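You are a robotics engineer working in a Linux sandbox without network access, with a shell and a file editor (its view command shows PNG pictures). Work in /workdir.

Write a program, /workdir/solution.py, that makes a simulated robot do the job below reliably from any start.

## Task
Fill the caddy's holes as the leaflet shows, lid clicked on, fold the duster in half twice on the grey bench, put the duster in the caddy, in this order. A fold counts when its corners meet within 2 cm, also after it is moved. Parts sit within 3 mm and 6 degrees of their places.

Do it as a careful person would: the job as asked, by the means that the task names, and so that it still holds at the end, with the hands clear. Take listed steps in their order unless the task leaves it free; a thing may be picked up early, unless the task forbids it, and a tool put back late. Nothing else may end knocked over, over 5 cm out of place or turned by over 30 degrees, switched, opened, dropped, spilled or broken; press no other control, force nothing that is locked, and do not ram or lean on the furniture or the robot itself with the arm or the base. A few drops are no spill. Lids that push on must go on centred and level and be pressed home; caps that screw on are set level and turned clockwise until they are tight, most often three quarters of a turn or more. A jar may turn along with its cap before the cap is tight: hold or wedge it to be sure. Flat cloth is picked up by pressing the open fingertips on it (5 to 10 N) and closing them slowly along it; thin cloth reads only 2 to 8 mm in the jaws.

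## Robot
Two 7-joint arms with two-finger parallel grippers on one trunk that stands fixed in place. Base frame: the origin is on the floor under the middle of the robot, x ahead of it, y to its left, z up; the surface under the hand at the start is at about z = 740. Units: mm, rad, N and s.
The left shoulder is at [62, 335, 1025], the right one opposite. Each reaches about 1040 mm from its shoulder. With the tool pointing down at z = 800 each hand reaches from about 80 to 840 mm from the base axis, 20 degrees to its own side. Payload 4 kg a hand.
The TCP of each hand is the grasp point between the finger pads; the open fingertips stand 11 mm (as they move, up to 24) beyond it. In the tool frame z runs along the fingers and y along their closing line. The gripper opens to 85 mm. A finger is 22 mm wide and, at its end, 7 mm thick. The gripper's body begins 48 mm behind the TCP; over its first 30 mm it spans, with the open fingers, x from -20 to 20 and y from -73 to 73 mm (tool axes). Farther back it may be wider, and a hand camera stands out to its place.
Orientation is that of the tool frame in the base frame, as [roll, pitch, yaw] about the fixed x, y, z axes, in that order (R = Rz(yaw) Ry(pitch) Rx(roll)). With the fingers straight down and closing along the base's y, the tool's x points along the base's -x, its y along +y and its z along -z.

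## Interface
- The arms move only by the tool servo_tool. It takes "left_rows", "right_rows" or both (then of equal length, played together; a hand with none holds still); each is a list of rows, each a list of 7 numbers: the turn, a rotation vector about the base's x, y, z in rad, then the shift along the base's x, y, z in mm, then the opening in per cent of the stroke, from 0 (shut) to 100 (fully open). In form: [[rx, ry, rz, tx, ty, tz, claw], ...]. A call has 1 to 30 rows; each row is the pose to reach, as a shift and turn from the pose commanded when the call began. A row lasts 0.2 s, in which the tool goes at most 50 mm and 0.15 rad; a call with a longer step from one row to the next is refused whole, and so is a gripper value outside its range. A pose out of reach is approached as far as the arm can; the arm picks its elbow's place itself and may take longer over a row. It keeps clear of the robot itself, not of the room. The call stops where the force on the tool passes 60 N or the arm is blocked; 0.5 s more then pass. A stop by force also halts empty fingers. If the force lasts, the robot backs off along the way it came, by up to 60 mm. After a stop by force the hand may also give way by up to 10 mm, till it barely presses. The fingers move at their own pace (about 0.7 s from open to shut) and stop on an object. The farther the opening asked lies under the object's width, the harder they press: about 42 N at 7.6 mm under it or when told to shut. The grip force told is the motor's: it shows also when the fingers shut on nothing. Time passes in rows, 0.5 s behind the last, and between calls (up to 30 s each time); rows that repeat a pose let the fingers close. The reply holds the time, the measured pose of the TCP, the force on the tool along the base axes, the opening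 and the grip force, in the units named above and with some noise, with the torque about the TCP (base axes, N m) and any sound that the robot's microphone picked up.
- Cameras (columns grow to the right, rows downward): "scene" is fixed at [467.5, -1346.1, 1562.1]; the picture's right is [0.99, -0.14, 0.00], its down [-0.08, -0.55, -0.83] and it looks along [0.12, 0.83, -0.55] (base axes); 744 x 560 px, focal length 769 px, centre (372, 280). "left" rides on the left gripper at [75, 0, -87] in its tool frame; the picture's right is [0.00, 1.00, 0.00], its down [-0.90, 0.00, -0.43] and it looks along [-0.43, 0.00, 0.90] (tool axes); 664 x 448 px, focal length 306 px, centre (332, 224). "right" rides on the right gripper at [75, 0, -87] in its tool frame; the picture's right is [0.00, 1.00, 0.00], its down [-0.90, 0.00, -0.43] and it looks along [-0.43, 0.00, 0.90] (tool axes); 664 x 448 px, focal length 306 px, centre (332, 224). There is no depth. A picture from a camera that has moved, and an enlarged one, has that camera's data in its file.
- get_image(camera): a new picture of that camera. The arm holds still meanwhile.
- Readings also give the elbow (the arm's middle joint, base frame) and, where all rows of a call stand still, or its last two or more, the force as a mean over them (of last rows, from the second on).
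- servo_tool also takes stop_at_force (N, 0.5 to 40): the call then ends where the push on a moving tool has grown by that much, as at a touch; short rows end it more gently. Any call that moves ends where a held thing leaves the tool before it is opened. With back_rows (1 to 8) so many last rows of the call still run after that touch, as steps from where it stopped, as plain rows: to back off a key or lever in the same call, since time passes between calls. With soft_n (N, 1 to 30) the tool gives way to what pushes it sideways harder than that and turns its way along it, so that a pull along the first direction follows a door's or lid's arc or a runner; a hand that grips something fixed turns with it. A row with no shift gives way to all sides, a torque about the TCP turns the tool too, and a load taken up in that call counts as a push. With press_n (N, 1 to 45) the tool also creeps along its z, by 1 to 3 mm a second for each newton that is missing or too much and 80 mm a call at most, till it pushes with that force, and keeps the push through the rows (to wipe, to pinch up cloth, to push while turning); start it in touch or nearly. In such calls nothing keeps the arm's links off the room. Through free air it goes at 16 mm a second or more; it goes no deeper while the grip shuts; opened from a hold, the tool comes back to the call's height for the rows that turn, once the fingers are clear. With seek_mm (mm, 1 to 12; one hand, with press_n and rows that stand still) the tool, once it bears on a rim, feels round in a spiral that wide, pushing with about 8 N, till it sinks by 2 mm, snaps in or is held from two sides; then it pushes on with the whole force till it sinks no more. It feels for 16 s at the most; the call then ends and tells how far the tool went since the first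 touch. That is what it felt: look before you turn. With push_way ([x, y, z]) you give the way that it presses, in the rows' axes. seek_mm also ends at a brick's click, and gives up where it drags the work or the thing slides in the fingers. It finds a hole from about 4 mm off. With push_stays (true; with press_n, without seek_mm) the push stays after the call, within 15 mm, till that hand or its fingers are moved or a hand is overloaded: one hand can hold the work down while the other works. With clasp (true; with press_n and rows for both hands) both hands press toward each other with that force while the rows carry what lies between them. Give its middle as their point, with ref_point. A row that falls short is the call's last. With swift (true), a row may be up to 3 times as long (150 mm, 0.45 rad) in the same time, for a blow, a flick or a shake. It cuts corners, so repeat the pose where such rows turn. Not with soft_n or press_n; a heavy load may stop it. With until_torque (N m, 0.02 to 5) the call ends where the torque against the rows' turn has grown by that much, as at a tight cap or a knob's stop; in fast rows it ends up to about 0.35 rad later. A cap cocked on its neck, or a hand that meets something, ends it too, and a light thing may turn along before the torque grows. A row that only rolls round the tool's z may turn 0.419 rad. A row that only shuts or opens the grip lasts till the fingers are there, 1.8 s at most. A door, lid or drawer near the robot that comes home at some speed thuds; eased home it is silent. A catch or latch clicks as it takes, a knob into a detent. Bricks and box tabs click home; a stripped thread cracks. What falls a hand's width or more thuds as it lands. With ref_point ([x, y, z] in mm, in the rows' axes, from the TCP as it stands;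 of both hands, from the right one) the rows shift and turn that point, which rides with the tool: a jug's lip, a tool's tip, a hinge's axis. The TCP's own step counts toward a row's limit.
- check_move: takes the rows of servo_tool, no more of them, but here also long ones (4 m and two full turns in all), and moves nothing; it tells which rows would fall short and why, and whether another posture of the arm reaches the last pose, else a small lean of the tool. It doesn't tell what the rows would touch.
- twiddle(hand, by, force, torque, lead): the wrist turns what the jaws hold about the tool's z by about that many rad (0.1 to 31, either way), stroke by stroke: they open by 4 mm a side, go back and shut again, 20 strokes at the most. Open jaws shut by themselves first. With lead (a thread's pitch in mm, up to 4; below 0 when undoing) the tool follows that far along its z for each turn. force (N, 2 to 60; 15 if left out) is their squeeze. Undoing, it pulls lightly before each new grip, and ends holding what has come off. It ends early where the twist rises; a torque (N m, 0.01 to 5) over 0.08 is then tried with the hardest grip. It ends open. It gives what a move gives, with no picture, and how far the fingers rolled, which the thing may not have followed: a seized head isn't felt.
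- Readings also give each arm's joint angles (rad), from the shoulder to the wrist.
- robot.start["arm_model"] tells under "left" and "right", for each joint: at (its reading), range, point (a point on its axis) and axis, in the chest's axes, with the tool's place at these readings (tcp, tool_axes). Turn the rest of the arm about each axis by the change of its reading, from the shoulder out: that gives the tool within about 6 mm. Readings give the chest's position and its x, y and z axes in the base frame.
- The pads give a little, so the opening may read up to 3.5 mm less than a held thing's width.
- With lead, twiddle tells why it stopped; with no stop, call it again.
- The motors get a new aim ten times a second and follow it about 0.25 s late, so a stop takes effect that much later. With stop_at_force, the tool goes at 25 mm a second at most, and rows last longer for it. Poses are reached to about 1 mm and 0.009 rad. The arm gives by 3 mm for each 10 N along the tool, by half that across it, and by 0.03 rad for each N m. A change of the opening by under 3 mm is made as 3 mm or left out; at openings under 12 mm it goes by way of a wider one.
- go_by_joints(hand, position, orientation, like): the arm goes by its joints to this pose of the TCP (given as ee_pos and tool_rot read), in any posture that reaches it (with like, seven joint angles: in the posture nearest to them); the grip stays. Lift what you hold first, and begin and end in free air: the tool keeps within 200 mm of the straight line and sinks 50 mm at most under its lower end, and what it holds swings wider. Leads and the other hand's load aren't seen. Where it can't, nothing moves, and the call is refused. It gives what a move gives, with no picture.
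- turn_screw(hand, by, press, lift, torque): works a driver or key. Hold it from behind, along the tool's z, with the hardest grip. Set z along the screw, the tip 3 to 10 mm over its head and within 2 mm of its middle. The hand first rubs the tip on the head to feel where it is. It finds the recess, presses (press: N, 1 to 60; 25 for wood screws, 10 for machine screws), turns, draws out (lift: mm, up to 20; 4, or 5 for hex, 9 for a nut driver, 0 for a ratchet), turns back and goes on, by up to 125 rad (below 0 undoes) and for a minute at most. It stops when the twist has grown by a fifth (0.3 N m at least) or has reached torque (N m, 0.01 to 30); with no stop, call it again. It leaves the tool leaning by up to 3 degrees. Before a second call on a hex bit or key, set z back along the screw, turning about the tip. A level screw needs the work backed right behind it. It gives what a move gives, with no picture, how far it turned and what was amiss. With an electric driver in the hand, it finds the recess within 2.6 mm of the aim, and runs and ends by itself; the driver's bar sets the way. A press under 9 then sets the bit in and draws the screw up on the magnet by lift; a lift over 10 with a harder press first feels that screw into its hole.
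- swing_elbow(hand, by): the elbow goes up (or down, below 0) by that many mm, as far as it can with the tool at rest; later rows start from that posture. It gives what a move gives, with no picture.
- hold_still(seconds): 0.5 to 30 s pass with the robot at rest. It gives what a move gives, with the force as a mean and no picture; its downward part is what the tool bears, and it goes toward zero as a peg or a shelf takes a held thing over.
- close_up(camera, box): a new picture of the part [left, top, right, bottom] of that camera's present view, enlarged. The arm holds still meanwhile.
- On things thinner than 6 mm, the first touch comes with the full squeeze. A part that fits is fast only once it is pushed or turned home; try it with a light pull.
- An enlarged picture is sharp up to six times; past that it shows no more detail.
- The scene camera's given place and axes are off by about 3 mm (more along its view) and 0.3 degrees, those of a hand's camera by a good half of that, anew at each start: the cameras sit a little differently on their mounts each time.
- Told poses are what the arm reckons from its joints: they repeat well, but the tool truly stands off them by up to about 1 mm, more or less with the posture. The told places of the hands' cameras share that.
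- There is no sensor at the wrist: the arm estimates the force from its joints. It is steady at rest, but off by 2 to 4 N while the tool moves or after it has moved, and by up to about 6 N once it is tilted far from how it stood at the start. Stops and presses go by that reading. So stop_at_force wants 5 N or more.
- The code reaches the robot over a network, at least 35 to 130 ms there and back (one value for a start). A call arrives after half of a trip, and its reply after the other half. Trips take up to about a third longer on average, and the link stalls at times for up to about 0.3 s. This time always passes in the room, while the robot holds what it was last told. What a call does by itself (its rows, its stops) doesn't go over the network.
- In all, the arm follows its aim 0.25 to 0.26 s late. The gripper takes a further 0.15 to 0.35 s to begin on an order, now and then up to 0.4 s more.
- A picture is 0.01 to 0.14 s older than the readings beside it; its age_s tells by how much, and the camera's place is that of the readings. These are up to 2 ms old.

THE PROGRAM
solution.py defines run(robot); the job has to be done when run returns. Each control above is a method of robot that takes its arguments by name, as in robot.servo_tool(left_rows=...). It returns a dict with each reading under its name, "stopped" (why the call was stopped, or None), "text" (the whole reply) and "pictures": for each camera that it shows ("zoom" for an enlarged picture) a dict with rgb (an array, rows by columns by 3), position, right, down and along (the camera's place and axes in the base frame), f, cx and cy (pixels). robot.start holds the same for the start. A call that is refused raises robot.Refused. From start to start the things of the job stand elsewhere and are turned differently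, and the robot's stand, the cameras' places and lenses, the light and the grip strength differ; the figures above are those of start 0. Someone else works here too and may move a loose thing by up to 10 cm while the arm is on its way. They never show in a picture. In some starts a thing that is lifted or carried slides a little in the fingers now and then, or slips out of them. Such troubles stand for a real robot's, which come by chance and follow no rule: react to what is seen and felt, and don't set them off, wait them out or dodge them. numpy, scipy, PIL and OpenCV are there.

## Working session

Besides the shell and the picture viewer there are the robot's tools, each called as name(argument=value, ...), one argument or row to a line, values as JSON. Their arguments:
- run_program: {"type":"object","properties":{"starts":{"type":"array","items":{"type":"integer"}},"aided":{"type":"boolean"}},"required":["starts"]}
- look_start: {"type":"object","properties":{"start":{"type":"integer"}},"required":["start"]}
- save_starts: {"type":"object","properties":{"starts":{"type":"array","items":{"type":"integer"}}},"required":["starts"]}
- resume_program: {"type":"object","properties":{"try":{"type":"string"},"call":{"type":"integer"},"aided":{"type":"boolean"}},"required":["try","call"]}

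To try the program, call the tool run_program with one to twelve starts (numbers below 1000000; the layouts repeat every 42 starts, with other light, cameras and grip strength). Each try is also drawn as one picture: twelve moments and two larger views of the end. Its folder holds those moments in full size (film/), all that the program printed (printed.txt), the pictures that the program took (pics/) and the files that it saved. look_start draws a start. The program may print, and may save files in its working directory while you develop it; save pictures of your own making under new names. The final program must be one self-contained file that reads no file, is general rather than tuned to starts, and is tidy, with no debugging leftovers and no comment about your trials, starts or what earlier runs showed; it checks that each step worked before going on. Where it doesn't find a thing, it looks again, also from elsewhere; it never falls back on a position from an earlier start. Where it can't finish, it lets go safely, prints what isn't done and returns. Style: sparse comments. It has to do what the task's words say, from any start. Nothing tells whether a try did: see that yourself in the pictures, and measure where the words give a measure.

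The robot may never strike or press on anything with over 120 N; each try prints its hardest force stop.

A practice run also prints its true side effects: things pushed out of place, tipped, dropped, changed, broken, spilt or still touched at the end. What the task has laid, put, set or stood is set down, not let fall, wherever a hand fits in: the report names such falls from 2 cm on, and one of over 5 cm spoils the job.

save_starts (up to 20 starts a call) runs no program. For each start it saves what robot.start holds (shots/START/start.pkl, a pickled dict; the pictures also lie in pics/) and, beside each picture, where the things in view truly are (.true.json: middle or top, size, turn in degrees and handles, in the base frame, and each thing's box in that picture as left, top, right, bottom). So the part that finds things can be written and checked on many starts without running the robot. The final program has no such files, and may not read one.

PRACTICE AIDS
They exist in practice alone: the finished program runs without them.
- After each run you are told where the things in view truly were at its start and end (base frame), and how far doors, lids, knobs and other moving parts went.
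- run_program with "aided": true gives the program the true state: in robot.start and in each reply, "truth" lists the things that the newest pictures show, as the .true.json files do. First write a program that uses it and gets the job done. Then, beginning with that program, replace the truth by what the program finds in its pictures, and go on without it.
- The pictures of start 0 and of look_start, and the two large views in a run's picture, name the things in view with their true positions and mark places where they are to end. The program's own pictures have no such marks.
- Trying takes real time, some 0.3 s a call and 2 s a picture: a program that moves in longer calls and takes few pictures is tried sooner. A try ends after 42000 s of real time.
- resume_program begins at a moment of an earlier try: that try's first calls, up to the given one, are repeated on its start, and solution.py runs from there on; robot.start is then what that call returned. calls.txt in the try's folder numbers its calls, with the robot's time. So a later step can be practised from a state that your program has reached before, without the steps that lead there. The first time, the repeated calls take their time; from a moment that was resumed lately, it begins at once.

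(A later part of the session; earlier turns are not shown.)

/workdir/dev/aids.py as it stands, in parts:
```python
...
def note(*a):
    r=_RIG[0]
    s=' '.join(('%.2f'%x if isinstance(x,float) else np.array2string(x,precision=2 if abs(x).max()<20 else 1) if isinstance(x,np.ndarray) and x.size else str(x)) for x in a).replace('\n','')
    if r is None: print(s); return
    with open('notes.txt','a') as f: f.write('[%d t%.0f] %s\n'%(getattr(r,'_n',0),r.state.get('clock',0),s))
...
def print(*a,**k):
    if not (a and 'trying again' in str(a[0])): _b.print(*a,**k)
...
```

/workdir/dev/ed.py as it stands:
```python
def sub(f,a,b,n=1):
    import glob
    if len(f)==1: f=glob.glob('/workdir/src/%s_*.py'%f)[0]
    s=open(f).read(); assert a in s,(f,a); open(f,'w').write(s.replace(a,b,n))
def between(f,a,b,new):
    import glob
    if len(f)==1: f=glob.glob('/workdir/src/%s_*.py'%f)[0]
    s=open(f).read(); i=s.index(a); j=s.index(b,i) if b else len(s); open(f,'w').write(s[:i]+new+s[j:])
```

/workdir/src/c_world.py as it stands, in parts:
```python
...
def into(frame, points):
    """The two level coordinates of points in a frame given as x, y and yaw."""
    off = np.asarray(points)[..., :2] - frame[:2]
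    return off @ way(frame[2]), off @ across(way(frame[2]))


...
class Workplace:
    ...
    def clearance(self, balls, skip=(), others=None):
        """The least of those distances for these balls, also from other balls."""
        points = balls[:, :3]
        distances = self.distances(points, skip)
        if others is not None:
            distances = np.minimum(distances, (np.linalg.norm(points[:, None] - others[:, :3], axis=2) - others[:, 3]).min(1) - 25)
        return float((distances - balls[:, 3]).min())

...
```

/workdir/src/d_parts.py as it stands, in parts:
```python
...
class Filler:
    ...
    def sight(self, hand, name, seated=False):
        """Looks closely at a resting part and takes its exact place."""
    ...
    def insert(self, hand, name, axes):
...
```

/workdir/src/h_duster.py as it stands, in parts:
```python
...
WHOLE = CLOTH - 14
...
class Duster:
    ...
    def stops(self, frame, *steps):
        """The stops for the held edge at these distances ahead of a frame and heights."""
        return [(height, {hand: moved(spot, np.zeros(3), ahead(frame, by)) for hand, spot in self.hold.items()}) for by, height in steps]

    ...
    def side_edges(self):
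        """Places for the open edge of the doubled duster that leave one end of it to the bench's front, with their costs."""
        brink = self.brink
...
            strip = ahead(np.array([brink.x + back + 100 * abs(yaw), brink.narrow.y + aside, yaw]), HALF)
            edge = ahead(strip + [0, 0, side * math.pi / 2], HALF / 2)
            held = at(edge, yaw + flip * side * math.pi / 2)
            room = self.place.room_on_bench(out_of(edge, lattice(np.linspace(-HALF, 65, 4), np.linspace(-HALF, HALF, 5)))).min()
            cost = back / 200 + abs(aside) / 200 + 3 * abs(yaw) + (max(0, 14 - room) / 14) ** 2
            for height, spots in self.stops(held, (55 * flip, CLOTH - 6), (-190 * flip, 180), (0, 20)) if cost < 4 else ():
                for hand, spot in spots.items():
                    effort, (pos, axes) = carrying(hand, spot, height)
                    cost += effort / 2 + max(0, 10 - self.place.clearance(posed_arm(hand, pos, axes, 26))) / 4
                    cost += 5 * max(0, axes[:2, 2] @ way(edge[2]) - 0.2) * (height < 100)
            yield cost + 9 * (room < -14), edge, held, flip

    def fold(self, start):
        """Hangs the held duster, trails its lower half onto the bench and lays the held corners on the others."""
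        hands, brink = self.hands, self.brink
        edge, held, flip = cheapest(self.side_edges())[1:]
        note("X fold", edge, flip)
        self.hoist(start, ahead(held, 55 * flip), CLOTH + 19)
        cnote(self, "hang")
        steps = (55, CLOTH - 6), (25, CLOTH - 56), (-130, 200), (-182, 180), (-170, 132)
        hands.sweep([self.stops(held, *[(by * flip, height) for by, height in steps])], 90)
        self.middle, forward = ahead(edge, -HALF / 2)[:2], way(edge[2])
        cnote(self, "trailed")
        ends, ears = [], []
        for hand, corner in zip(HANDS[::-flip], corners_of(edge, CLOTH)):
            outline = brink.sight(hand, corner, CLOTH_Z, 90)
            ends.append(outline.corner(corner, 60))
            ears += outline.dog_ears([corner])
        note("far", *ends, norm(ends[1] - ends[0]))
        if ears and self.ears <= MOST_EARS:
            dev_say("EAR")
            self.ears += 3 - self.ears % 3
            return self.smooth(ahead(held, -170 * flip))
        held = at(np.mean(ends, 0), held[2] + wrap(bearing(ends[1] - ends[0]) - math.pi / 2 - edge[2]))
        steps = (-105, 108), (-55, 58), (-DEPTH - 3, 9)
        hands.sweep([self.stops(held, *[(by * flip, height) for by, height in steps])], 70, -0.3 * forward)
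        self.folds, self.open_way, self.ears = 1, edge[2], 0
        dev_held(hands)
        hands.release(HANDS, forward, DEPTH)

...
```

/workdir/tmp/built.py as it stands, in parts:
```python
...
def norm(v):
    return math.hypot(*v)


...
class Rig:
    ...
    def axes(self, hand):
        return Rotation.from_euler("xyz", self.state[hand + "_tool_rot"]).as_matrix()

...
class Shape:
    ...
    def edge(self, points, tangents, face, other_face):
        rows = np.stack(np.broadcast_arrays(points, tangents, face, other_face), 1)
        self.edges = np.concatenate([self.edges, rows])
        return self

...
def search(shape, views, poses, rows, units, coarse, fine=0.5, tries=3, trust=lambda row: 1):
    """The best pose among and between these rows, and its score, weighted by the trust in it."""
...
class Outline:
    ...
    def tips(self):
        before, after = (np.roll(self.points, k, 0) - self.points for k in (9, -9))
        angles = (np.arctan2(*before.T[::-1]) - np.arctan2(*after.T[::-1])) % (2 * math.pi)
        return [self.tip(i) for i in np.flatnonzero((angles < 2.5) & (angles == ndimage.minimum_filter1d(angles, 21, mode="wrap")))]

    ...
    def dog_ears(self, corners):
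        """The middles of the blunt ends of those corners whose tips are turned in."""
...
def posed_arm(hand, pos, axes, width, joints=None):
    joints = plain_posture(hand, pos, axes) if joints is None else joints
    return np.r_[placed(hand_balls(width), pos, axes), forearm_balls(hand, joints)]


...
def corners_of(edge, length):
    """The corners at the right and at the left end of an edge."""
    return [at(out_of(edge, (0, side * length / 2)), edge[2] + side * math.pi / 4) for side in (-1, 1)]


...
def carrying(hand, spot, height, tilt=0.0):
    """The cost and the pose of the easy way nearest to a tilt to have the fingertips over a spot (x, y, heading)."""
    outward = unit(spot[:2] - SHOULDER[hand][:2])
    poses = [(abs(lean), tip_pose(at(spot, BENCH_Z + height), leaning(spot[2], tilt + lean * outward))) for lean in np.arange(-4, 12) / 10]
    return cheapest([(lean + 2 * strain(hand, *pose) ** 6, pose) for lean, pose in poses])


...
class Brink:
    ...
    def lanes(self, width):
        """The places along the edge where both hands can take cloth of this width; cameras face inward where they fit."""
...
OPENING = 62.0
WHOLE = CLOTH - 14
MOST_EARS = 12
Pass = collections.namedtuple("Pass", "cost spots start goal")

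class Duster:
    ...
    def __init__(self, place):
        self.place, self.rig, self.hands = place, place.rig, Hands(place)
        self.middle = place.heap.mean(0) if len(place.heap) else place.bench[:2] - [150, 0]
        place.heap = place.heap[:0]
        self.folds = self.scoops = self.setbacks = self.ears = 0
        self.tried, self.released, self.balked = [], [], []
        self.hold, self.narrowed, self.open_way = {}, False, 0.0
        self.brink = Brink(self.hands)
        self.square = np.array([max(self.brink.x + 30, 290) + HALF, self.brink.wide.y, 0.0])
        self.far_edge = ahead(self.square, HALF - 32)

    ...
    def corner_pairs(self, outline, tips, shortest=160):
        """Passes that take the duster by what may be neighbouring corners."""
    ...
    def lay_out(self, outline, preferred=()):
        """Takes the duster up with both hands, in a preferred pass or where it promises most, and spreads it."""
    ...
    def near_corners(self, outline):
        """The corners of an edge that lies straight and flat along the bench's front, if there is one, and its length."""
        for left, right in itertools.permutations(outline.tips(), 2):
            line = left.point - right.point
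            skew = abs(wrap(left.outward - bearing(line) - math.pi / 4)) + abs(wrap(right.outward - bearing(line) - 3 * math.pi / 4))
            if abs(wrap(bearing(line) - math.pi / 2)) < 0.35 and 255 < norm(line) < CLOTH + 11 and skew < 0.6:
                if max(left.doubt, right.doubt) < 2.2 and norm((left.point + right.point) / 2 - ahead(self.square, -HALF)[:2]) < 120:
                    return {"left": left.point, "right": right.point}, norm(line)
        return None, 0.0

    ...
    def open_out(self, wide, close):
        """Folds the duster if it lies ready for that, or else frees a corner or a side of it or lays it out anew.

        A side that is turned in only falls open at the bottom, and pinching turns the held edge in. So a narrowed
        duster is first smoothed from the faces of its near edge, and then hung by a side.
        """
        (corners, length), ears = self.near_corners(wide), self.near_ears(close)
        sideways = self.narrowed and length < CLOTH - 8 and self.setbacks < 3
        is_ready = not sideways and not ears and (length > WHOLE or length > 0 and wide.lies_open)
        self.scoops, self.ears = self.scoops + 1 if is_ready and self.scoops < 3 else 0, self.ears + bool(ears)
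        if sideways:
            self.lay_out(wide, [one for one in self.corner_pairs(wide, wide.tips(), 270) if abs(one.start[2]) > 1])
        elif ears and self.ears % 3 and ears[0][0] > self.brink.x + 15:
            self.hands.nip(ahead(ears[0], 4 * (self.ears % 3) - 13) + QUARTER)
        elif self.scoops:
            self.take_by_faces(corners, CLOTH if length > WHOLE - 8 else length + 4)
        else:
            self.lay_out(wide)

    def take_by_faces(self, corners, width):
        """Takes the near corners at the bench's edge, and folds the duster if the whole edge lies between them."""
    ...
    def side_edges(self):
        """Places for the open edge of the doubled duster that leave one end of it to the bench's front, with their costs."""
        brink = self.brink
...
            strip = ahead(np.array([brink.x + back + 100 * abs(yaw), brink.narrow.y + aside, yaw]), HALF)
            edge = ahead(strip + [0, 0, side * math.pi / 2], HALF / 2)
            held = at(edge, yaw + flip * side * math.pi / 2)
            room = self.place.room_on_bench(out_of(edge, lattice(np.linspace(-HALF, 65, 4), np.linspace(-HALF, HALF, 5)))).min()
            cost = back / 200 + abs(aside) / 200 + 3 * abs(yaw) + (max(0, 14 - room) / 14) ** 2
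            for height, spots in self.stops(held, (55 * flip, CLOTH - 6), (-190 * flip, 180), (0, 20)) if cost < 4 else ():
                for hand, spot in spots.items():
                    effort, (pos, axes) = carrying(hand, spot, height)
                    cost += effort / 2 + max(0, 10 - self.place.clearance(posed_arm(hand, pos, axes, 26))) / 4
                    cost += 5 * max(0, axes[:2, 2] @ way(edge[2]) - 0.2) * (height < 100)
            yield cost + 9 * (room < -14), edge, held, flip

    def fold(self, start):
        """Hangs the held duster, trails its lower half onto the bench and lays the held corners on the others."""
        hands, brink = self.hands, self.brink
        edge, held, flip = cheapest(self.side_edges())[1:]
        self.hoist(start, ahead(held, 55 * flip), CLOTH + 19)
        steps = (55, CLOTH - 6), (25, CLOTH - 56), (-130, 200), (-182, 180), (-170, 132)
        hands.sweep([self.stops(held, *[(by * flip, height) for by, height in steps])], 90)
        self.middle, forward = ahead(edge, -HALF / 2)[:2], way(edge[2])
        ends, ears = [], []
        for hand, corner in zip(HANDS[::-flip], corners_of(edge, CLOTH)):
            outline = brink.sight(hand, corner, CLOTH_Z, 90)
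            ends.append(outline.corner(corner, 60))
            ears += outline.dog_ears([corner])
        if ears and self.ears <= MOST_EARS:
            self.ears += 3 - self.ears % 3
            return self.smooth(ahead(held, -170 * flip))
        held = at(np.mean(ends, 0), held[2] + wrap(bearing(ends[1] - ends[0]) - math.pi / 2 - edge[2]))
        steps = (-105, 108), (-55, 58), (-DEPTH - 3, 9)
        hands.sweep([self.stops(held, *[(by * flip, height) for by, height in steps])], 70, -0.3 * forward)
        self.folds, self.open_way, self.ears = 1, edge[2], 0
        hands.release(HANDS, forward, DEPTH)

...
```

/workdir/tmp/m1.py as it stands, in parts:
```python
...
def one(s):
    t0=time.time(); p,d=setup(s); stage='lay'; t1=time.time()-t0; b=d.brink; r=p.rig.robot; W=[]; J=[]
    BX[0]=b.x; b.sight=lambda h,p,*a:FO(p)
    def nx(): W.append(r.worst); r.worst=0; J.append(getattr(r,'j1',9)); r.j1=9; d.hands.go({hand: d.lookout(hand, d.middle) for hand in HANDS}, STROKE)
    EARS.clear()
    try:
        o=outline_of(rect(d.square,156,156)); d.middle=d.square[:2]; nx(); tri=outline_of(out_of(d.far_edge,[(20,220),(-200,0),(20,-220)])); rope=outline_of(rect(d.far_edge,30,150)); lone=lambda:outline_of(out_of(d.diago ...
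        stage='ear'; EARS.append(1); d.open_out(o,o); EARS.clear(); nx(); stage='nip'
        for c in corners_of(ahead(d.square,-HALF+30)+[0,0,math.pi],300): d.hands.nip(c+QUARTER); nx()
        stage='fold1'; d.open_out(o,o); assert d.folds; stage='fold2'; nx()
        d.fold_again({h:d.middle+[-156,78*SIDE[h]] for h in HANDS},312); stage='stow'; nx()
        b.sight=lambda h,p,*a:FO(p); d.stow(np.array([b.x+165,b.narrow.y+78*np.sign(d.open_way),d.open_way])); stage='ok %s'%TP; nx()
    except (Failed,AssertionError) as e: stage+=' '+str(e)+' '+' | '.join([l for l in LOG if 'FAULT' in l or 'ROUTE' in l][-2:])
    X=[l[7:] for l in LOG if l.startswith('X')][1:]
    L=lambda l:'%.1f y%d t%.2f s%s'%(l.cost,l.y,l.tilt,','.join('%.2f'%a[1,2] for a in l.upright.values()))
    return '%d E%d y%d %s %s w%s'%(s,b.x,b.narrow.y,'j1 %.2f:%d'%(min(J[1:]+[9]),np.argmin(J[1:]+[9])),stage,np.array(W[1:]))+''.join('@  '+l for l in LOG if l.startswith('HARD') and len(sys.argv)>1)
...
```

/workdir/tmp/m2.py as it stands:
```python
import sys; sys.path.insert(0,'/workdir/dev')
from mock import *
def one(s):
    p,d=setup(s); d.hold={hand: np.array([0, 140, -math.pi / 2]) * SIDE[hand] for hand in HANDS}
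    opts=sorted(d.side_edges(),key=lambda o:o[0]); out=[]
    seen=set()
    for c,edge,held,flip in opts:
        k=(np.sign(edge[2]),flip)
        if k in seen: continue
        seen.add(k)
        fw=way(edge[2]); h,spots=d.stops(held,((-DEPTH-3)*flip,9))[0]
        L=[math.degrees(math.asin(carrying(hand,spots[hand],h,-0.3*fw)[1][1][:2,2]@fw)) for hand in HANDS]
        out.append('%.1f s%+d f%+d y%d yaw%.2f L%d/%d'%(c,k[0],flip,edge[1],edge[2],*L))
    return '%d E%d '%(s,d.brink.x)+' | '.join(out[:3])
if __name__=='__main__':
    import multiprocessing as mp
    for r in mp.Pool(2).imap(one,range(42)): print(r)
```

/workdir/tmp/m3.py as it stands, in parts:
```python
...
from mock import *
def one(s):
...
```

View /workdir/tmp/a.png

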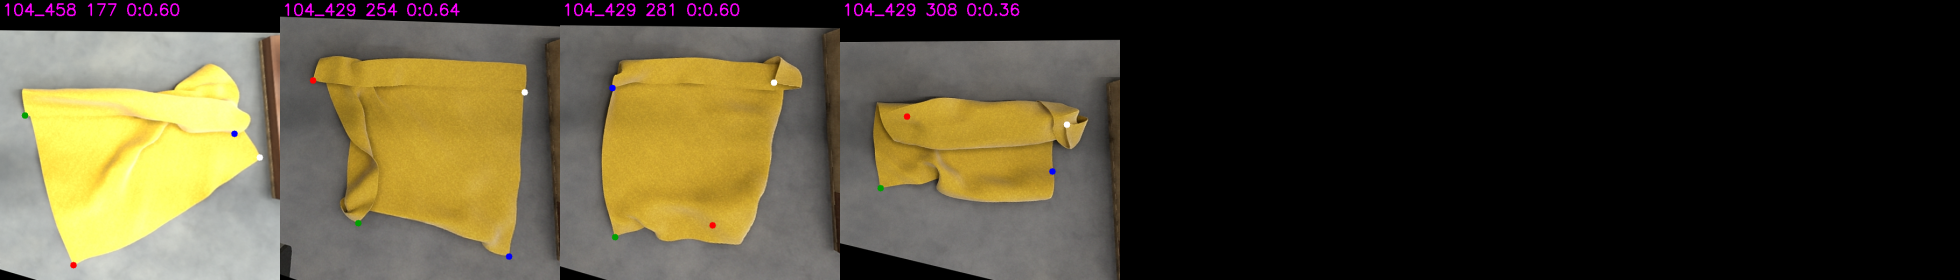

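```bash
cd /workdir && cat > tmp/e.py <<'E'
import sys; sys.path.insert(0,'/workdir/dev')
from ed import *
sub('h','255 < norm(line) < CLOTH + 11','205 < norm(line) < CLOTH + 11')
sub('h','''        duster is first smoothed from the faces of its near edge, and then hung by a side.''','''        duster is first smoothed from the faces of its near edge, if the hands fit there, and then hung by a side.''')
sub('h','''        sideways = self.narrowed and length < CLOTH - 8 and self.setbacks < 3
        is_ready = not sideways and not ears and (length > WHOLE or length > 0 and wide.lies_open)
''','''        sideways = self.setbacks < 3 and (self.narrowed and length < CLOTH - 8 or 0 < length < NARROWEST and wide.lies_open)
        is_ready = not sideways and not ears and length > (NARROWEST if wide.lies_open else WHOLE)
''')
sub('h','''            self.lay_out(wide, [one for one in self.corner_pairs(wide, wide.tips(), 270) if abs(one.start[2]) > 1])
''','''            pairs = self.corner_pairs(wide, wide.tips(), 270 if self.narrowed else length)
            self.lay_out(wide, [one for one in pairs if abs(one.start[2]) > 1])
''')
sub('h','WHOLE = CLOTH - 14\n','WHOLE = CLOTH - 14\nNARROWEST = 245.0\n')
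sub('h','''            cost = back / 200 + abs(aside) / 200 + 3 * abs(yaw) + (max(0, 14 - room) / 14) ** 2
''','''            shear = max(0, abs(aside + 140 * yaw) - 40)
            cost = back / 200 + abs(aside) / 200 + shear / 25 + 3 * abs(yaw) + (max(0, 14 - room) / 14) ** 2
''')
sub('h','''        ends, ears = [], []
        for hand, corner in zip(HANDS[::-flip], corners_of(edge, CLOTH)):
            outline = brink.sight(hand, corner, CLOTH_Z, 90)
            ends.append(outline.corner(corner, 60))
            ears += outline.dog_ears([corner])
        note("far", *ends, norm(ends[1] - ends[0]))
        if ears and self.ears <= MOST_EARS:
''','''        ends, ears = [], []
        for hand, corner in zip(HANDS[::-flip], corners_of(edge, CLOTH)):
            with contextlib.suppress(Failed):
                outline = brink.sight(hand, corner, CLOTH_Z, 90)
                ends.append(outline.corner(corner, 60))
                ears += outline.dog_ears([corner])
        note("far", *ends, *[np.array(into(edge, end)) for end in ends])
        if len(ends) < 2 or ears and self.ears <= MOST_EARS:
''')
E
python3 tmp/e.py; python3 tmp/m2.py | cut -d'|' -f1,2 | awk '{printf "%s%s", $0, (NR%2?"  ##  ":"\n")}'; python3 - <<'E'
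import re,glob,numpy as np,math
R=[]
for f in sorted(glob.glob('/workdir/runs/*/notes.txt')):
    run=f.split('/')[-2]
    if int(run[:3])<82: continue
    e=None
    for l in open(f):
        if m:=re.search(r'X fold \[(.*)\] (\S+)',l): e=np.array(m[1].split(),float); e[2]=math.copysign({1.3:1.32,1.6:1.571,1.8:1.82}.get(abs(e[2]),abs(e[2])),e[2])
        if e is not None and (m:=re.search(r'far \[(.*?)\] \[(.*?)\] \d',l)):
            P=np.array([m[1].split(),m[2].split()],float)-e[:2]; R.append((P@[math.cos(e[2]),math.sin(e[2])]).astype(int).tolist()+[int(np.linalg.norm(P[0]-P[1]))]); e=None
print(sorted(R,key=lambda r:r[0]+r[1]))
E
```

```text
0 E415 3.1 s-1 f+1 y-96 yaw-1.32 L5/-17 | 3.1 s+1 f+1 y96 yaw1.32 L-17/5   ##  1 E215 1.7 s+1 f+1 y96 yaw1.32 L-14/-12 | 1.9 s-1 f+1 y-36 yaw-1.32 L-17/-17 
2 E465 4.2 s+1 f+1 y174 yaw1.82 L-17/2 | 4.2 s+1 f-1 y174 yaw1.82 L-29/-11   ##  3 E215 1.7 s-1 f+1 y-96 yaw-1.32 L-12/-14 | 1.7 s+1 f+1 y96 yaw1.32 L-14/-12 
4 E365 2.4 s+1 f+1 y96 yaw1.32 L-17/2 | 2.7 s-1 f+1 y-96 yaw-1.32 L2/-17   ##  5 E315 2.1 s-1 f+1 y-96 yaw-1.32 L-4/-17 | 2.1 s+1 f+1 y96 yaw1.32 L-17/-4 
6 E315 2.1 s-1 f+1 y-96 yaw-1.32 L-4/-17 | 2.1 s+1 f+1 y96 yaw1.32 L-17/-4   ##  7 E265 1.8 s-1 f+1 y-96 yaw-1.32 L-8/-17 | 1.8 s+1 f+1 y96 yaw1.32 L-17/-8 
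8 E415 3.1 s-1 f+1 y-96 yaw-1.32 L5/-17 | 3.1 s+1 f+1 y96 yaw1.32 L-17/5   ##  9 E215 1.7 s+1 f+1 y96 yaw1.32 L-14/-12 | 1.9 s-1 f+1 y-36 yaw-1.32 L-17/-17 
10 E315 2.1 s-1 f+1 y-96 yaw-1.32 L-4/-17 | 2.1 s+1 f+1 y96 yaw1.32 L-17/-4   ##  11 E415 3.1 s+1 f+1 y96 yaw1.32 L-17/5 | 3.4 s-1 f+1 y-36 yaw-1.32 L0/-17 
12 E265 1.8 s-1 f+1 y-96 yaw-1.32 L-8/-17 | 1.8 s+1 f+1 y96 yaw1.32 L-17/-8   ##  13 E365 2.4 s-1 f+1 y-96 yaw-1.32 L2/-17 | 2.4 s+1 f+1 y96 yaw1.32 L-17/2 
14 E415 3.1 s+1 f+1 y96 yaw1.32 L-17/5 | 3.4 s-1 f+1 y-36 yaw-1.32 L0/-17   ##  15 E465 3.8 s+1 f+1 y96 yaw1.32 L-17/8 | 3.9 s-1 f+1 y-96 yaw-1.32 L8/-17 
16 E315 2.1 s-1 f+1 y-96 yaw-1.32 L-4/-17 | 2.1 s+1 f+1 y96 yaw1.32 L-17/-4   ##  17 E315 2.1 s+1 f+1 y96 yaw1.32 L-17/-4 | 2.5 s-1 f+1 y-36 yaw-1.32 L-9/-17 
18 E215 1.7 s-1 f+1 y-96 yaw-1.32 L-12/-14 | 1.7 s+1 f+1 y96 yaw1.32 L-14/-12   ##  19 E265 1.8 s-1 f+1 y-96 yaw-1.32 L-8/-17 | 1.8 s+1 f+1 y96 yaw1.32 L-17/-8 
20 E365 2.2 s+1 f+1 y136 yaw1.32 L-17/3 | 4.0 s-1 f+1 y3 yaw-1.32 L-6/-17   ##  21 E315 2.1 s-1 f+1 y-96 yaw-1.32 L-4/-17 | 2.1 s+1 f+1 y96 yaw1.32 L-17/-4 
22 E365 2.2 s+1 f+1 y136 yaw1.32 L-17/3 | 4.1 s+1 f-1 y238 yaw1.57 L-21/-3   ##  23 E315 2.1 s-1 f+1 y-96 yaw-1.32 L-4/-17 | 2.1 s+1 f+1 y96 yaw1.32 L-17/-4 
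24 E365 3.0 s+1 f+1 y178 yaw1.57 L-17/4 | 3.7 s-1 f-1 y82 yaw-1.57 L-17/-32   ##  25 E415 3.1 s-1 f+1 y-96 yaw-1.32 L5/-17 | 3.1 s+1 f+1 y96 yaw1.32 L-17/5 
26 E365 2.5 s-1 f+1 y-96 yaw-1.32 L2/-17 | 3.3 s+1 f-1 y54 yaw1.82 L-30/-17   ##  27 E315 2.1 s-1 f+1 y-96 yaw-1.32 L-4/-17 | 2.3 s+1 f+1 y96 yaw1.32 L-17/-4 
28 E365 2.4 s-1 f+1 y-96 yaw-1.32 L2/-17 | 2.4 s+1 f+1 y96 yaw1.32 L-17/2   ##  29 E265 1.8 s-1 f+1 y-96 yaw-1.32 L-8/-17 | 1.8 s+1 f+1 y96 yaw1.32 L-17/-8 
30 E365 2.4 s-1 f+1 y-96 yaw-1.32 L2/-17 | 2.4 s+1 f+1 y96 yaw1.32 L-17/2   ##  31 E265 1.7 s+1 f+1 y156 yaw1.32 L-17/-3 | 2.8 s-1 f+1 y-36 yaw-1.32 L-13/-17 
32 E265 1.8 s-1 f+1 y-96 yaw-1.32 L-8/-17 | 1.8 s+1 f+1 y96 yaw1.32 L-17/-8   ##  33 E465 3.8 s+1 f+1 y96 yaw1.32 L-17/8 | 4.1 s+1 f-1 y198 yaw1.57 L-22/-4 
34 E315 2.1 s-1 f+1 y-96 yaw-1.32 L-4/-17 | 2.8 s+1 f-1 y54 yaw1.82 L-31/-17   ##  35 E415 3.8 s-1 f-1 y-54 yaw-1.82 L-17/-32 | 4.3 s+1 f+1 y96 yaw1.32 L-17/5 
36 E315 2.0 s-1 f+1 y-156 yaw-1.32 L4/-17 | 3.6 s+1 f-1 y-42 yaw1.57 L-32/-17   ##  37 E315 2.1 s-1 f+1 y-96 yaw-1.32 L-4/-17 | 2.1 s+1 f+1 y96 yaw1.32 L-17/-4 
38 E315 2.1 s+1 f+1 y96 yaw1.32 L-17/-4 | 2.3 s-1 f+1 y-96 yaw-1.32 L-4/-17   ##  39 E215 1.7 s-1 f+1 y-96 yaw-1.32 L-12/-14 | 1.7 s+1 f+1 y96 yaw1.32 L-14/-12 
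40 E365 2.4 s+1 f+1 y96 yaw1.32 L-17/2 | 3.0 s-1 f+1 y-36 yaw-1.32 L-2/-17   ##  41 E365 2.4 s-1 f+1 y-96 yaw-1.32 L2/-17 | 2.4 s+1 f+1 y96 yaw1.32 L-17/2 
[[-40, -35, 317], [-24, -39, 313], [1, -38, 300], [-4, -28, 293], [-19, -9, 317], [0, -23, 312], [-2, -16, 308], [-19, 5, 309], [4, -17, 301], [-3, -9, 309], [-4, -5, 301], [0, -5, 296], [-3, -2, 307], [2, -6, 298], [0, -3, 306], [7, -9, 311], [3, -5, 312], [0, -1, 309], [3, -4, 304], [1, -1, 301], [3, -3, 304], [-4, 4, 302], [-11, 11, 304], [2, 0, 307], [1, 1, 302], [0, 3, 301], [1, 2, 303], [0, 3, 305], [0, 3, 302], [0, 4, 311], [-1, 6, 300], [7, 0, 313], [6, 2, 310], [7, 1, 309], [1, 8, 301], [0, 9, 292], [0, 9, 307], [1, 9, 294], [9, 1, 312], [7, 3, 307], [4, 6, 307], [5, 6, 297], [4, 9, 259], [10, 3, 304], [10, 3, 307], [6, 8, 303], [3, 14, 312]]
```

```bash
cd /workdir && cat > tmp/e.py <<'E'
import sys; sys.path.insert(0,'/workdir/dev')
from ed import *
sub('h','abs(aside + 140 * yaw) - 40','abs(aside + 300 * yaw) - 45')
sub('h','''        if len(ends) < 2 or ears and self.ears <= MOST_EARS:
''','''        if len(ends) < 2 or (ears or into(edge, ends)[0].min() < -27) and self.ears <= MOST_EARS:
''')
E
python3 tmp/e.py; python3 tmp/m2.py | cut -d'|' -f1 | awk '{printf "%s%s", $0, (NR%3?" # ":"\n")}'; sed -e 's/rect(ahead(d.far_edge,-120),137,137)/rect(ahead(d.far_edge,-120),137,124)/; s/156,137))/156,124))/' tmp/m1.py > tmp/m3.py; python3 tmp/m3.py | cut -c1-220 | grep -v " ok "
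```

```text
0 E415 3.1 s-1 f+1 y-96 yaw-1.32 L5/-17  # 1 E215 1.7 s+1 f+1 y96 yaw1.32 L-14/-12  # 2 E465 3.7 s-1 f-1 y5 yaw-1.82 L-17/-36 
3 E215 1.7 s-1 f+1 y-96 yaw-1.32 L-12/-14  # 4 E365 2.4 s+1 f+1 y96 yaw1.32 L-17/2  # 5 E315 2.1 s-1 f+1 y-96 yaw-1.32 L-4/-17 
6 E315 2.1 s-1 f+1 y-96 yaw-1.32 L-4/-17  # 7 E265 1.8 s-1 f+1 y-96 yaw-1.32 L-8/-17  # 8 E415 3.1 s-1 f+1 y-96 yaw-1.32 L5/-17 
9 E215 1.7 s+1 f+1 y96 yaw1.32 L-14/-12  # 10 E315 2.1 s-1 f+1 y-96 yaw-1.32 L-4/-17  # 11 E415 3.1 s+1 f+1 y96 yaw1.32 L-17/5 
12 E265 1.8 s-1 f+1 y-96 yaw-1.32 L-8/-17  # 13 E365 2.4 s-1 f+1 y-96 yaw-1.32 L2/-17  # 14 E415 3.1 s+1 f+1 y96 yaw1.32 L-17/5 
15 E465 3.7 s+1 f-1 y-5 yaw1.82 L-36/-17  # 16 E315 2.1 s-1 f+1 y-96 yaw-1.32 L-4/-17  # 17 E315 2.1 s+1 f+1 y96 yaw1.32 L-17/-4 
18 E215 1.7 s-1 f+1 y-96 yaw-1.32 L-12/-14  # 19 E265 1.8 s-1 f+1 y-96 yaw-1.32 L-8/-17  # 20 E365 2.2 s+1 f+1 y136 yaw1.32 L-17/3 
21 E315 2.1 s-1 f+1 y-96 yaw-1.32 L-4/-17  # 22 E365 2.2 s+1 f+1 y136 yaw1.32 L-17/3  # 23 E315 2.1 s-1 f+1 y-96 yaw-1.32 L-4/-17 
24 E365 2.7 s-1 f-1 y105 yaw-1.82 L-17/-37  # 25 E415 3.1 s-1 f+1 y-96 yaw-1.32 L5/-17  # 26 E365 2.5 s-1 f+1 y-96 yaw-1.32 L2/-17 
27 E315 2.1 s-1 f+1 y-96 yaw-1.32 L-4/-17  # 28 E365 2.4 s-1 f+1 y-96 yaw-1.32 L2/-17  # 29 E265 1.8 s-1 f+1 y-96 yaw-1.32 L-8/-17 
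30 E365 2.4 s-1 f+1 y-96 yaw-1.32 L2/-17  # 31 E265 1.7 s+1 f+1 y156 yaw1.32 L-17/-3  # 32 E265 1.8 s-1 f+1 y-96 yaw-1.32 L-8/-17 
33 E465 3.7 s+1 f-1 y-5 yaw1.82 L-36/-17  # 34 E315 2.1 s-1 f+1 y-96 yaw-1.32 L-4/-17  # 35 E415 3.2 s-1 f-1 y5 yaw-1.82 L-17/-34 
36 E315 2.0 s-1 f+1 y-156 yaw-1.32 L4/-17  # 37 E315 2.1 s-1 f+1 y-96 yaw-1.32 L-4/-17  # 38 E315 2.1 s+1 f+1 y96 yaw1.32 L-17/-4 
39 E215 1.7 s-1 f+1 y-96 yaw-1.32 L-12/-14  # 40 E365 2.4 s+1 f+1 y96 yaw1.32 L-17/2  # 41 E365 2.4 s-1 f+1 y-96 yaw-1.32 L2/-17 
1 E215 y0 j1 0.08:0 narrow the arms have no way to do it w[0.5]
3 E215 y0 j1 0.08:0 narrow the arms have no way to do it w[0.7]
7 E265 y0 j1 0.09:0 narrow the arms have no way to do it FAULT gap -2.69 5 19 | FAULT gap -2.69 5 19 w[0.5]
9 E215 y0 j1 0.08:0 narrow the arms have no way to do it FAULT right -1.38 [ 0.1 0.2 -0.6 1.8 0.1 1.1 0.9] 0 11 | FAULT right -1.54 [ 0. 0.2 -0.6 1.8 0.1 1.1 0.9] 0 12 w[0.6]
12 E265 y0 j1 0.09:0 narrow the arms have no way to do it FAULT gap -2.69 5 19 | FAULT gap -2.69 5 19 w[0.5]
18 E215 y0 j1 0.14:0 narrow the arms have no way to do it FAULT gap 9.20 3 8 | FAULT gap 9.20 4 9 w[0.5]
19 E265 y0 j1 0.09:0 narrow the arms have no way to do it FAULT gap -2.69 5 19 | FAULT gap -2.69 5 19 w[0.5]
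24 E365 y100 j1 0.10:2 fold1 the arms have no room to carry the duster FAULT right -16.27 [-0.1 1.3 -0.9 1.5 0.9 -0. 2.1] 10 11 | FAULT right -16.36 [-0.1 1.4 -1.1 1.4 0.8 0.1 2.1] 4 12 w[1. 1. 0.8 0.9 0.7 0. ]
29 E265 y0 j1 0.09:0 narrow the arms have no way to do it FAULT gap -2.69 5 19 | FAULT gap -2.69 5 19 w[0.5]
31 E265 y60 j1 0.01:0 narrow the arms have no way to do it w[0.6]
32 E265 y0 j1 0.09:0 narrow the arms have no way to do it FAULT gap -2.69 5 19 | FAULT gap -2.69 5 19 w[0.5]
39 E215 y0 j1 0.14:0 narrow the arms have no way to do it FAULT gap 9.20 3 8 | FAULT gap 9.20 4 9 w[0.5]
```

```bash
cd /workdir && cat > tmp/e.py <<'E'
import sys; sys.path.insert(0,'/workdir/dev')
from ed import *
between('h','            for height, spots in self.stops(held, (55 * flip','            yield cost + 9','''            forward, stops = way(edge[2]), self.stops(held, (55 * flip, CLOTH - 6), (-190 * flip, 180), (-DEPTH * flip, 9))
            for (height, spots), hand in itertools.product(stops, HANDS) if cost < 4 else ():
                effort, (pos, axes) = carrying(hand, spots[hand], height, -0.3 * forward * (height < 100))
                cost += effort / 2 + max(0, 10 - self.place.clearance(posed_arm(hand, pos, axes, 26))) / 4
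                cost += 5 * max(0, abs(axes[:2, 2] @ forward + 0.25) - 0.25) * (height < 100)
''')
sub('h','''        sideways = self.setbacks < 3 and (self.narrowed and length < CLOTH - 8 or 0 < length < NARROWEST and wide.lies_open)
        is_ready = not sideways and not ears and length > (NARROWEST if wide.lies_open else WHOLE)
''','''        is_flat, hands_fit = length > WHOLE or length > 0 and wide.lies_open, length > 245 and any(self.brink.lanes(length + 4))
        sideways = self.setbacks < 3 and (self.narrowed and length < CLOTH - 8 or is_flat and not hands_fit)
        is_ready = is_flat and hands_fit and not sideways and not ears
''')
sub('h','NARROWEST = 245.0\n','')
E
python3 tmp/e.py; sed -n '/def side_edges/,/def fold(/p' src/h_duster.py;  python3 tmp/m2.py | cut -d'|' -f1 | awk '{printf "%s%s", $0, (NR%3?" # ":"\n")}';python3 tmp/m1.py | cut -c1-220 | grep -v " ok "
```

```text
    def side_edges(self):
        """Places for the open edge of the doubled duster that leave one end of it to the bench's front, with their costs."""
        brink = self.brink
        for back, aside, yaw, side, flip in itertools.product((15, 60), range(-120, 121, 60), (-0.25, 0, 0.25), (1, -1), (1, -1)):
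            strip = ahead(np.array([brink.x + back + 100 * abs(yaw), brink.narrow.y + aside, yaw]), HALF)
            edge = ahead(strip + [0, 0, side * math.pi / 2], HALF / 2)
            held = at(edge, yaw + flip * side * math.pi / 2)
            room = self.place.room_on_bench(out_of(edge, lattice(np.linspace(-HALF, 65, 4), np.linspace(-HALF, HALF, 5)))).min()
            shear = max(0, abs(aside + 300 * yaw) - 45)
            cost = back / 200 + abs(aside) / 200 + shear / 25 + 3 * abs(yaw) + (max(0, 14 - room) / 14) ** 2
            forward, stops = way(edge[2]), self.stops(held, (55 * flip, CLOTH - 6), (-190 * flip, 180), (-DEPTH * flip, 9))
            for (height, spots), hand in itertools.product(stops, HANDS) if cost < 4 else ():
                effort, (pos, axes) = carrying(hand, spots[hand], height, -0.3 * forward * (height < 100))
                cost += effort / 2 + max(0, 10 - self.place.clearance(posed_arm(hand, pos, axes, 26))) / 4
                cost += 5 * max(0, abs(axes[:2, 2] @ forward + 0.25) - 0.25) * (height < 100)
            yield cost + 9 * (room < -14), edge, held, flip

    def fold(self, start):
0 E415 3.3 s-1 f+1 y-96 yaw-1.32 L5/-17  # 1 E215 1.8 s+1 f+1 y96 yaw1.32 L-14/-12  # 2 E465 4.0 s-1 f-1 y5 yaw-1.82 L-17/-36 
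3 E215 1.8 s-1 f+1 y-96 yaw-1.32 L-12/-14  # 4 E365 2.7 s+1 f+1 y96 yaw1.32 L-17/2  # 5 E315 2.1 s-1 f+1 y-96 yaw-1.32 L-4/-17 
6 E315 2.1 s-1 f+1 y-96 yaw-1.32 L-4/-17  # 7 E265 1.9 s-1 f+1 y-96 yaw-1.32 L-8/-17  # 8 E415 3.3 s-1 f+1 y-96 yaw-1.32 L5/-17 
9 E215 1.8 s+1 f+1 y96 yaw1.32 L-14/-12  # 10 E315 2.1 s-1 f+1 y-96 yaw-1.32 L-4/-17  # 11 E415 3.3 s+1 f+1 y96 yaw1.32 L-17/5 
12 E265 1.9 s-1 f+1 y-96 yaw-1.32 L-8/-17  # 13 E365 2.7 s-1 f+1 y-96 yaw-1.32 L2/-17  # 14 E415 3.3 s+1 f+1 y96 yaw1.32 L-17/5 
15 E465 3.9 s+1 f+1 y96 yaw1.32 L-17/8  # 16 E315 2.1 s-1 f+1 y-96 yaw-1.32 L-4/-17  # 17 E315 2.1 s+1 f+1 y96 yaw1.32 L-17/-4 
18 E215 1.8 s-1 f+1 y-96 yaw-1.32 L-12/-14  # 19 E265 1.9 s-1 f+1 y-96 yaw-1.32 L-8/-17  # 20 E365 2.5 s+1 f+1 y136 yaw1.32 L-17/3 
21 E315 2.1 s-1 f+1 y-96 yaw-1.32 L-4/-17  # 22 E365 2.5 s+1 f+1 y136 yaw1.32 L-17/3  # 23 E315 2.1 s-1 f+1 y-96 yaw-1.32 L-4/-17 
24 E365 3.0 s+1 f+1 y178 yaw1.57 L-17/4  # 25 E415 3.3 s-1 f+1 y-96 yaw-1.32 L5/-17  # 26 E365 2.7 s-1 f+1 y-96 yaw-1.32 L2/-17 
27 E315 2.1 s-1 f+1 y-96 yaw-1.32 L-4/-17  # 28 E365 2.7 s-1 f+1 y-96 yaw-1.32 L2/-17  # 29 E265 1.9 s-1 f+1 y-96 yaw-1.32 L-8/-17 
30 E365 2.7 s-1 f+1 y-96 yaw-1.32 L2/-17  # 31 E265 1.9 s+1 f+1 y156 yaw1.32 L-17/-3  # 32 E265 1.9 s-1 f+1 y-96 yaw-1.32 L-8/-17 
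33 E465 3.9 s+1 f+1 y96 yaw1.32 L-17/8  # 34 E315 2.2 s-1 f+1 y-96 yaw-1.32 L-4/-17  # 35 E415 3.5 s-1 f-1 y5 yaw-1.82 L-17/-34 
36 E315 2.4 s-1 f+1 y-156 yaw-1.32 L4/-17  # 37 E315 2.1 s-1 f+1 y-96 yaw-1.32 L-4/-17  # 38 E315 2.1 s+1 f+1 y96 yaw1.32 L-17/-4 
39 E215 1.8 s-1 f+1 y-96 yaw-1.32 L-12/-14  # 40 E365 2.7 s+1 f+1 y96 yaw1.32 L-17/2  # 41 E365 2.7 s-1 f+1 y-96 yaw-1.32 L2/-17 
17 E315 y0 j1 0.09:0 turn the right hand did not reach its place ROUTE fault right 1 30.38 [389.2 138. 829.1] [-0.8 0.3 -0.3 1.9 0.1 1. 0.4] | ROUTE fault right 2 33.60 [389.2 138. 829.1] [ 0. 0.2 -0. 1.6 -0. 1.4 -0. ] w
38 E315 y0 j1 0.09:0 turn the right hand did not reach its place ROUTE fault right 1 31.52 [389.2 118. 829.1] [-0.8 0.3 -0.3 1.9 0.1 1. 0.4] | ROUTE fault right 2 33.34 [389.2 118. 829.1] [ 0. 0.2 -0. 1.6 -0. 1.4 -0. ] w
```

```bash
cd /workdir && cat > tmp/e.py <<'E'
import sys; sys.path.insert(0,'/workdir/dev')
from ed import *
sub('h','''            forward, stops = way(edge[2]), self.stops''','''            cost += 9 * (cost > 4 or room < -14) + 0.3 * sum(norm(held - other) < 1 for other in self.fold_places)
            forward, stops = way(edge[2]), self.stops''')
sub('h','itertools.product(stops, HANDS) if cost < 4 else ()','itertools.product(stops, HANDS) if cost < 9 else ()')
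sub('h','yield cost + 9 * (room < -14), edge, held, flip','yield cost, edge, held, flip')
sub('h','''        note("X fold", edge, flip)
''','''        note("X fold", edge, flip)
        self.fold_places.append(held)
''')
sub('h','self.tried, self.released, self.balked = [], [], []','self.tried, self.released, self.balked, self.fold_places = [], [], [], []')
sub('h','''        is_flat, hands_fit = length > WHOLE or length > 0 and wide.lies_open, length > 245 and any(self.brink.lanes(length + 4))
''','''        width = CLOTH if length > WHOLE - 8 else length + 4
        is_flat, hands_fit = length > WHOLE or length > 0 and wide.lies_open, width > 250 and any(self.brink.lanes(width))
''')
sub('h','self.take_by_faces(corners, CLOTH if length > WHOLE - 8 else length + 4)','self.take_by_faces(corners, width)')
E
python3 tmp/e.py; cat dev/mock.py; sed -n 60,68p runs/104_start435/trace.txt | cut -c1-250; awk -F'[[ ]' '$2>=20 && $2<=70' runs/104_start435/notes.txt | cut -c1-150 | grep -i "block\|caddy\|entry\|home"
```

```text
import os; os.environ['OPENBLAS_NUM_THREADS']='1'
import sys; sys.path.insert(0,'/workdir/dev')
import env
from env import *
LOG=[]
def _note(*a): LOG.append(' '.join('%.2f'%x if isinstance(x,float) else str(x) for x in a))
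env.note=_note; env.dev_say=env.dev_passes=env.cnote=env.zoom_scene=env.tipinfo=lambda *a:None
Rig.call=env._call0
class Mock:
    class Refused(Exception): pass
    def __init__(s):
        s.j={h:plain_posture(h,*PARK[h]) for h in HANDS}; s.w={h:85. for h in HANDS}; s.t=0; s.start=s.state(); s.worst=0; s.gap=999
    def state(s):
        d={'stopped':None,'clock':s.t,'text':''}
        for h in HANDS:
            _,_,p,R=chain(h,s.j[h]); d.update({h+'_ee_pos':p,h+'_tool_rot':Rotation.from_matrix(R).as_euler('xyz'),h+'_width':s.w[h],h+'_ft_force':[0,0,0],h+'_joint angles':s.j[h]})
        u=unit(d['right_ee_pos']-d['left_ee_pos']); d['left_ft_force']=3*u; d['right_ft_force']=-3*u
        return d
    def servo_tool(s,**a):
        for h in HANDS:
            if h+'_rows' in a:
                _,_,p,R=chain(h,s.j[h]); rows=np.array(a[h+'_rows']); n=len(rows)
                assert np.linalg.norm(np.diff(np.r_[np.zeros((1,3)),rows[:,3:6]],axis=0),axis=1).max()<=50
                js=rehearse(h,s.j[h],[(p+r[3:6],turn(r[:3])@R) for r in rows]); s.j[h]=js[-1]; s.w[h]=max(2,rows[-1,6]*.85); w,k=max((joint_strain(np.r_[j[:5],max(abs(j[5]),.3),j[6]]),k) for k,j in enumerate(js)); s.worst=max(s.worst,w)
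                mast=min(np.linalg.norm(forearm_balls(h,j)[:,:2],axis=1).min() for j in js); sing=min(abs(j[5]) for j in js); s.j1=min(getattr(s,'j1',9),min(j[1] for j in js))
                if w>1.35 or mast<93 or sing<0.12:
                    import traceback; st=[f'{f.name}:{f.lineno}' for f in traceback.extract_stack() if 'g_brink' in f.filename or 'h_duster' in f.filename][-2:]
                    LOG.append(f'HARD {h[0]} {w:.1f} m{mast:.0f} s{sing:.2f} {k}/{n} {js[k]} '+' '.join(st))
        s.t+=.5+.2*n
        return s.state()
    def swing_elbow(s,hand,by): s.j[hand]=plain_posture(hand,*chain(hand,s.j[hand])[2:]); return s.state()
    def go_by_joints(s,hand,like,**k): s.j[hand]=np.array(like); return s.state()
def outline_of(poly):
    o=Outline.__new__(Outline); P=np.array(list(poly)+[poly[0]],float)[:,:2]
    if cv2.contourArea(P.astype(np.float32),True)<0: P=P[::-1]
    run=np.r_[0,np.cumsum(np.linalg.norm(np.diff(P,axis=0),axis=1))]
    o.points=np.stack([np.interp(np.arange(0,run[-1],2),run,a) for a in P.T],1)
    m=cv2.moments(o.points.astype(np.float32)); o.area=m['m00']; o.middle=np.array([m['m10'],m['m01']])/o.area; o.whole=True; o.lies_open=o.area>.52*312**2
    def tip(i):
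        (_,b,_),(_,a,_)=o.arm(i,-4,-44),o.arm(i,4,44); ang=(bearing(b)-bearing(a))%(2*math.pi)
        return Tip(o.points[i],bearing(-a-b),1+2*abs(ang-math.pi/2),i)
    o.tip=tip; o.spill=lambda i:1; o.crease=lambda *a:.2
    return o
def rect(f,a,b): return out_of(f,[(a,b),(-a,b),(-a,-b),(a,-b)])
def setup(s):
    p=layout(s); p.rig=Rig(Mock()); p.heap=np.array(p.box)[:,:2]; d=Duster(p); p.heap=np.zeros((0,2)); LOG.clear(); p.seek_caddy=p.picture=lambda *a:None; p.find_caddy=lambda v:True; return p,d
60 t107.9 (153s) servo_tool {'right_rows': 6} r [618.4 292.9 789. ] hd45 lean[24. 24.] w25.7 F[0.6 0.2 0. ] J[ 0.8  1.2 -0.2  0.9  0.3  0.5 -0.3]  C[[785, 247, 741], [784, 153, 741], [763, 9, 741], [743, 53, 749]] 
61 t109.6 (155s) servo_tool {'right_rows': 2} r [618.3 293.2 814.7] hd45 lean[24. 25.] w25.7 F[ 1.3  0.6 -1.9] J[ 0.8  1.1 -0.2  0.9  0.3  0.5 -0.3]  C[[785, 247, 741], [784, 153, 741], [763, 9, 741], [743, 53, 749]] 
62 t116.9 (164s) servo_tool {'right_rows': 30} r [ 780.  -237.8  915. ] hd-28 lean[ 31. -16.] w25.7 F[ 0.3  1.2 -0.2] J[ 0.5  0.8  0.4  1.2  0.2  0.7 -0.9]  C[[785, 247, 741], [784, 153, 741], [763, 9, 741], [743, 53, 749]] 
63 t117.9 (166s) servo_tool {'right_rows': 2} r [ 780.3 -237.1  866.6] hd-28 lean[ 31. -16.] w25.7 F[0.9 0.9 0.6] J[ 0.5  0.9  0.4  1.3  0.2  0.6 -1. ]  C[[785, 247, 741], [784, 153, 741], [763, 9, 741], [743, 53, 749]] 
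64 t117.9 (167s) close_up {'camera': 'right', 'box': [153, 167, 509, 408]}  
65 t117.9 (168s) close_up {'camera': 'right', 'box': [137, 93, 526, 355]}  
66 t119.0 (169s) servo_tool {'right_rows': 1} r [ 780.1 -237.   867.1] hd-28 lean[ 30. -16.] w25.7 F[0.8 0.6 0.5] J[ 0.5  0.9  0.4  1.3  0.2  0.6 -1. ]  C[[785, 247, 741], [784, 153, 741], [763, 9, 741], [743, 53, 749]] 
67 t126.1 (178s) servo_tool {'right_rows': 30} r [618.2 293.  867.7] hd45 lean[25. 25.] w25.7 F[ 0.4 -0.6  0.5] J[ 0.8  1.1 -0.2  0.9  0.3  0.6 -0.2]  C[[785, 247, 741], [784, 153, 741], [763, 9, 741], [743, 53, 749]] 
68 t127.8 (180s) servo_tool {'right_rows': 2} r [618.5 292.5 819.6] hd45 lean[25. 24.] w25.7 F[ 0.2 -0.9  0.2] J[ 0.8  1.1 -0.2  0.9  0.3  0.5 -0.3]  C[[785, 247, 741], [784, 153, 741], [763, 9, 741], [743, 53, 749]] 
[21 t42] block can [ 1.36 -2.16  0.06 -0.28] 0.70 [0.7]
[25 t50] entry can [-0.23 -0.05 -6.8 ] [0.6 0.9 0.1]
[26 t52] home can [-0.73 -0.05  0.5 ] [ 0.4  1.  -0.2]
[43 t81] entry lid [-0.26 -0.29 -6.2 ] [1.4 0.9 1.4]
[43 t81] home lid [-0.26 -0.29  1.3 ] [1.4 0.9 1.4]
[65 t118] block stick [ 0.09  0.19  0.05 -0.94] 0.14 [0.66]
[65 t118] TROUBLE the caddy is not where it was
```

```bash
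cd /workdir && cat tmp/moves.py; python3 tmp/moves.py 104 2>&1 | head -20; grep -h " block " runs/09*/notes.txt runs/10*/notes.txt | awk '{s=$(NF-1); if (s<0.33) print}' | cut -c1-100 | head -20
```

```text
import sys; sys.path.insert(0,'dev')
from env import *
for d in sorted(sum([glob.glob('runs/%s*'%a) for a in sys.argv[1:]],[])):
    run=d[5:]
    if not os.path.exists(d+'/views.pkl'): continue
    last=None; filled=[int(l[1:].split()[0]) for l in open(d+'/notes.txt') if 'CHECKPOINT filled' in l]
    for n,r in sorted(runviews(run).items()):
        t=[t for t in r[4].get('truth') or [] if t['name']=='wooden caddy']
        if t:
            c=np.array([*t[0]['centre'][:2],t[0].get('yaw',t[0].get('turn',0)) or 0])
            if last is not None and abs(c-last[1]).max()>2: print(run,filled,last[0],n,last[1],c)
            last=n,c
104_start435 [140] 240 264 [ 711. -285.  106.] [ 723. -283.  103.]
104_start436 [118] 21 30 [ 566. -431.   87.] [ 569. -434.   87.]
[36 t68] block can [-17.25  -9.66   5.82 -11.53] 0.02 [0.08]
[166 t308] block bar [-25.1 -14.5  -1.4  12. ] 0.04 [0.15]
[35 t66] block can [-16.83 -12.42   5.52 -13.5 ] 0.02 [0.08]
[109 t202] block bar [ 3.8   4.41 -5.45  1.27] 0.15 [0.2]
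[65 t115] block stick [ 0.47 -0.23  0.09 -1.92] 0.17 [0.67]
[65 t118] block stick [ 0.09  0.19  0.05 -0.94] 0.14 [0.66]
```

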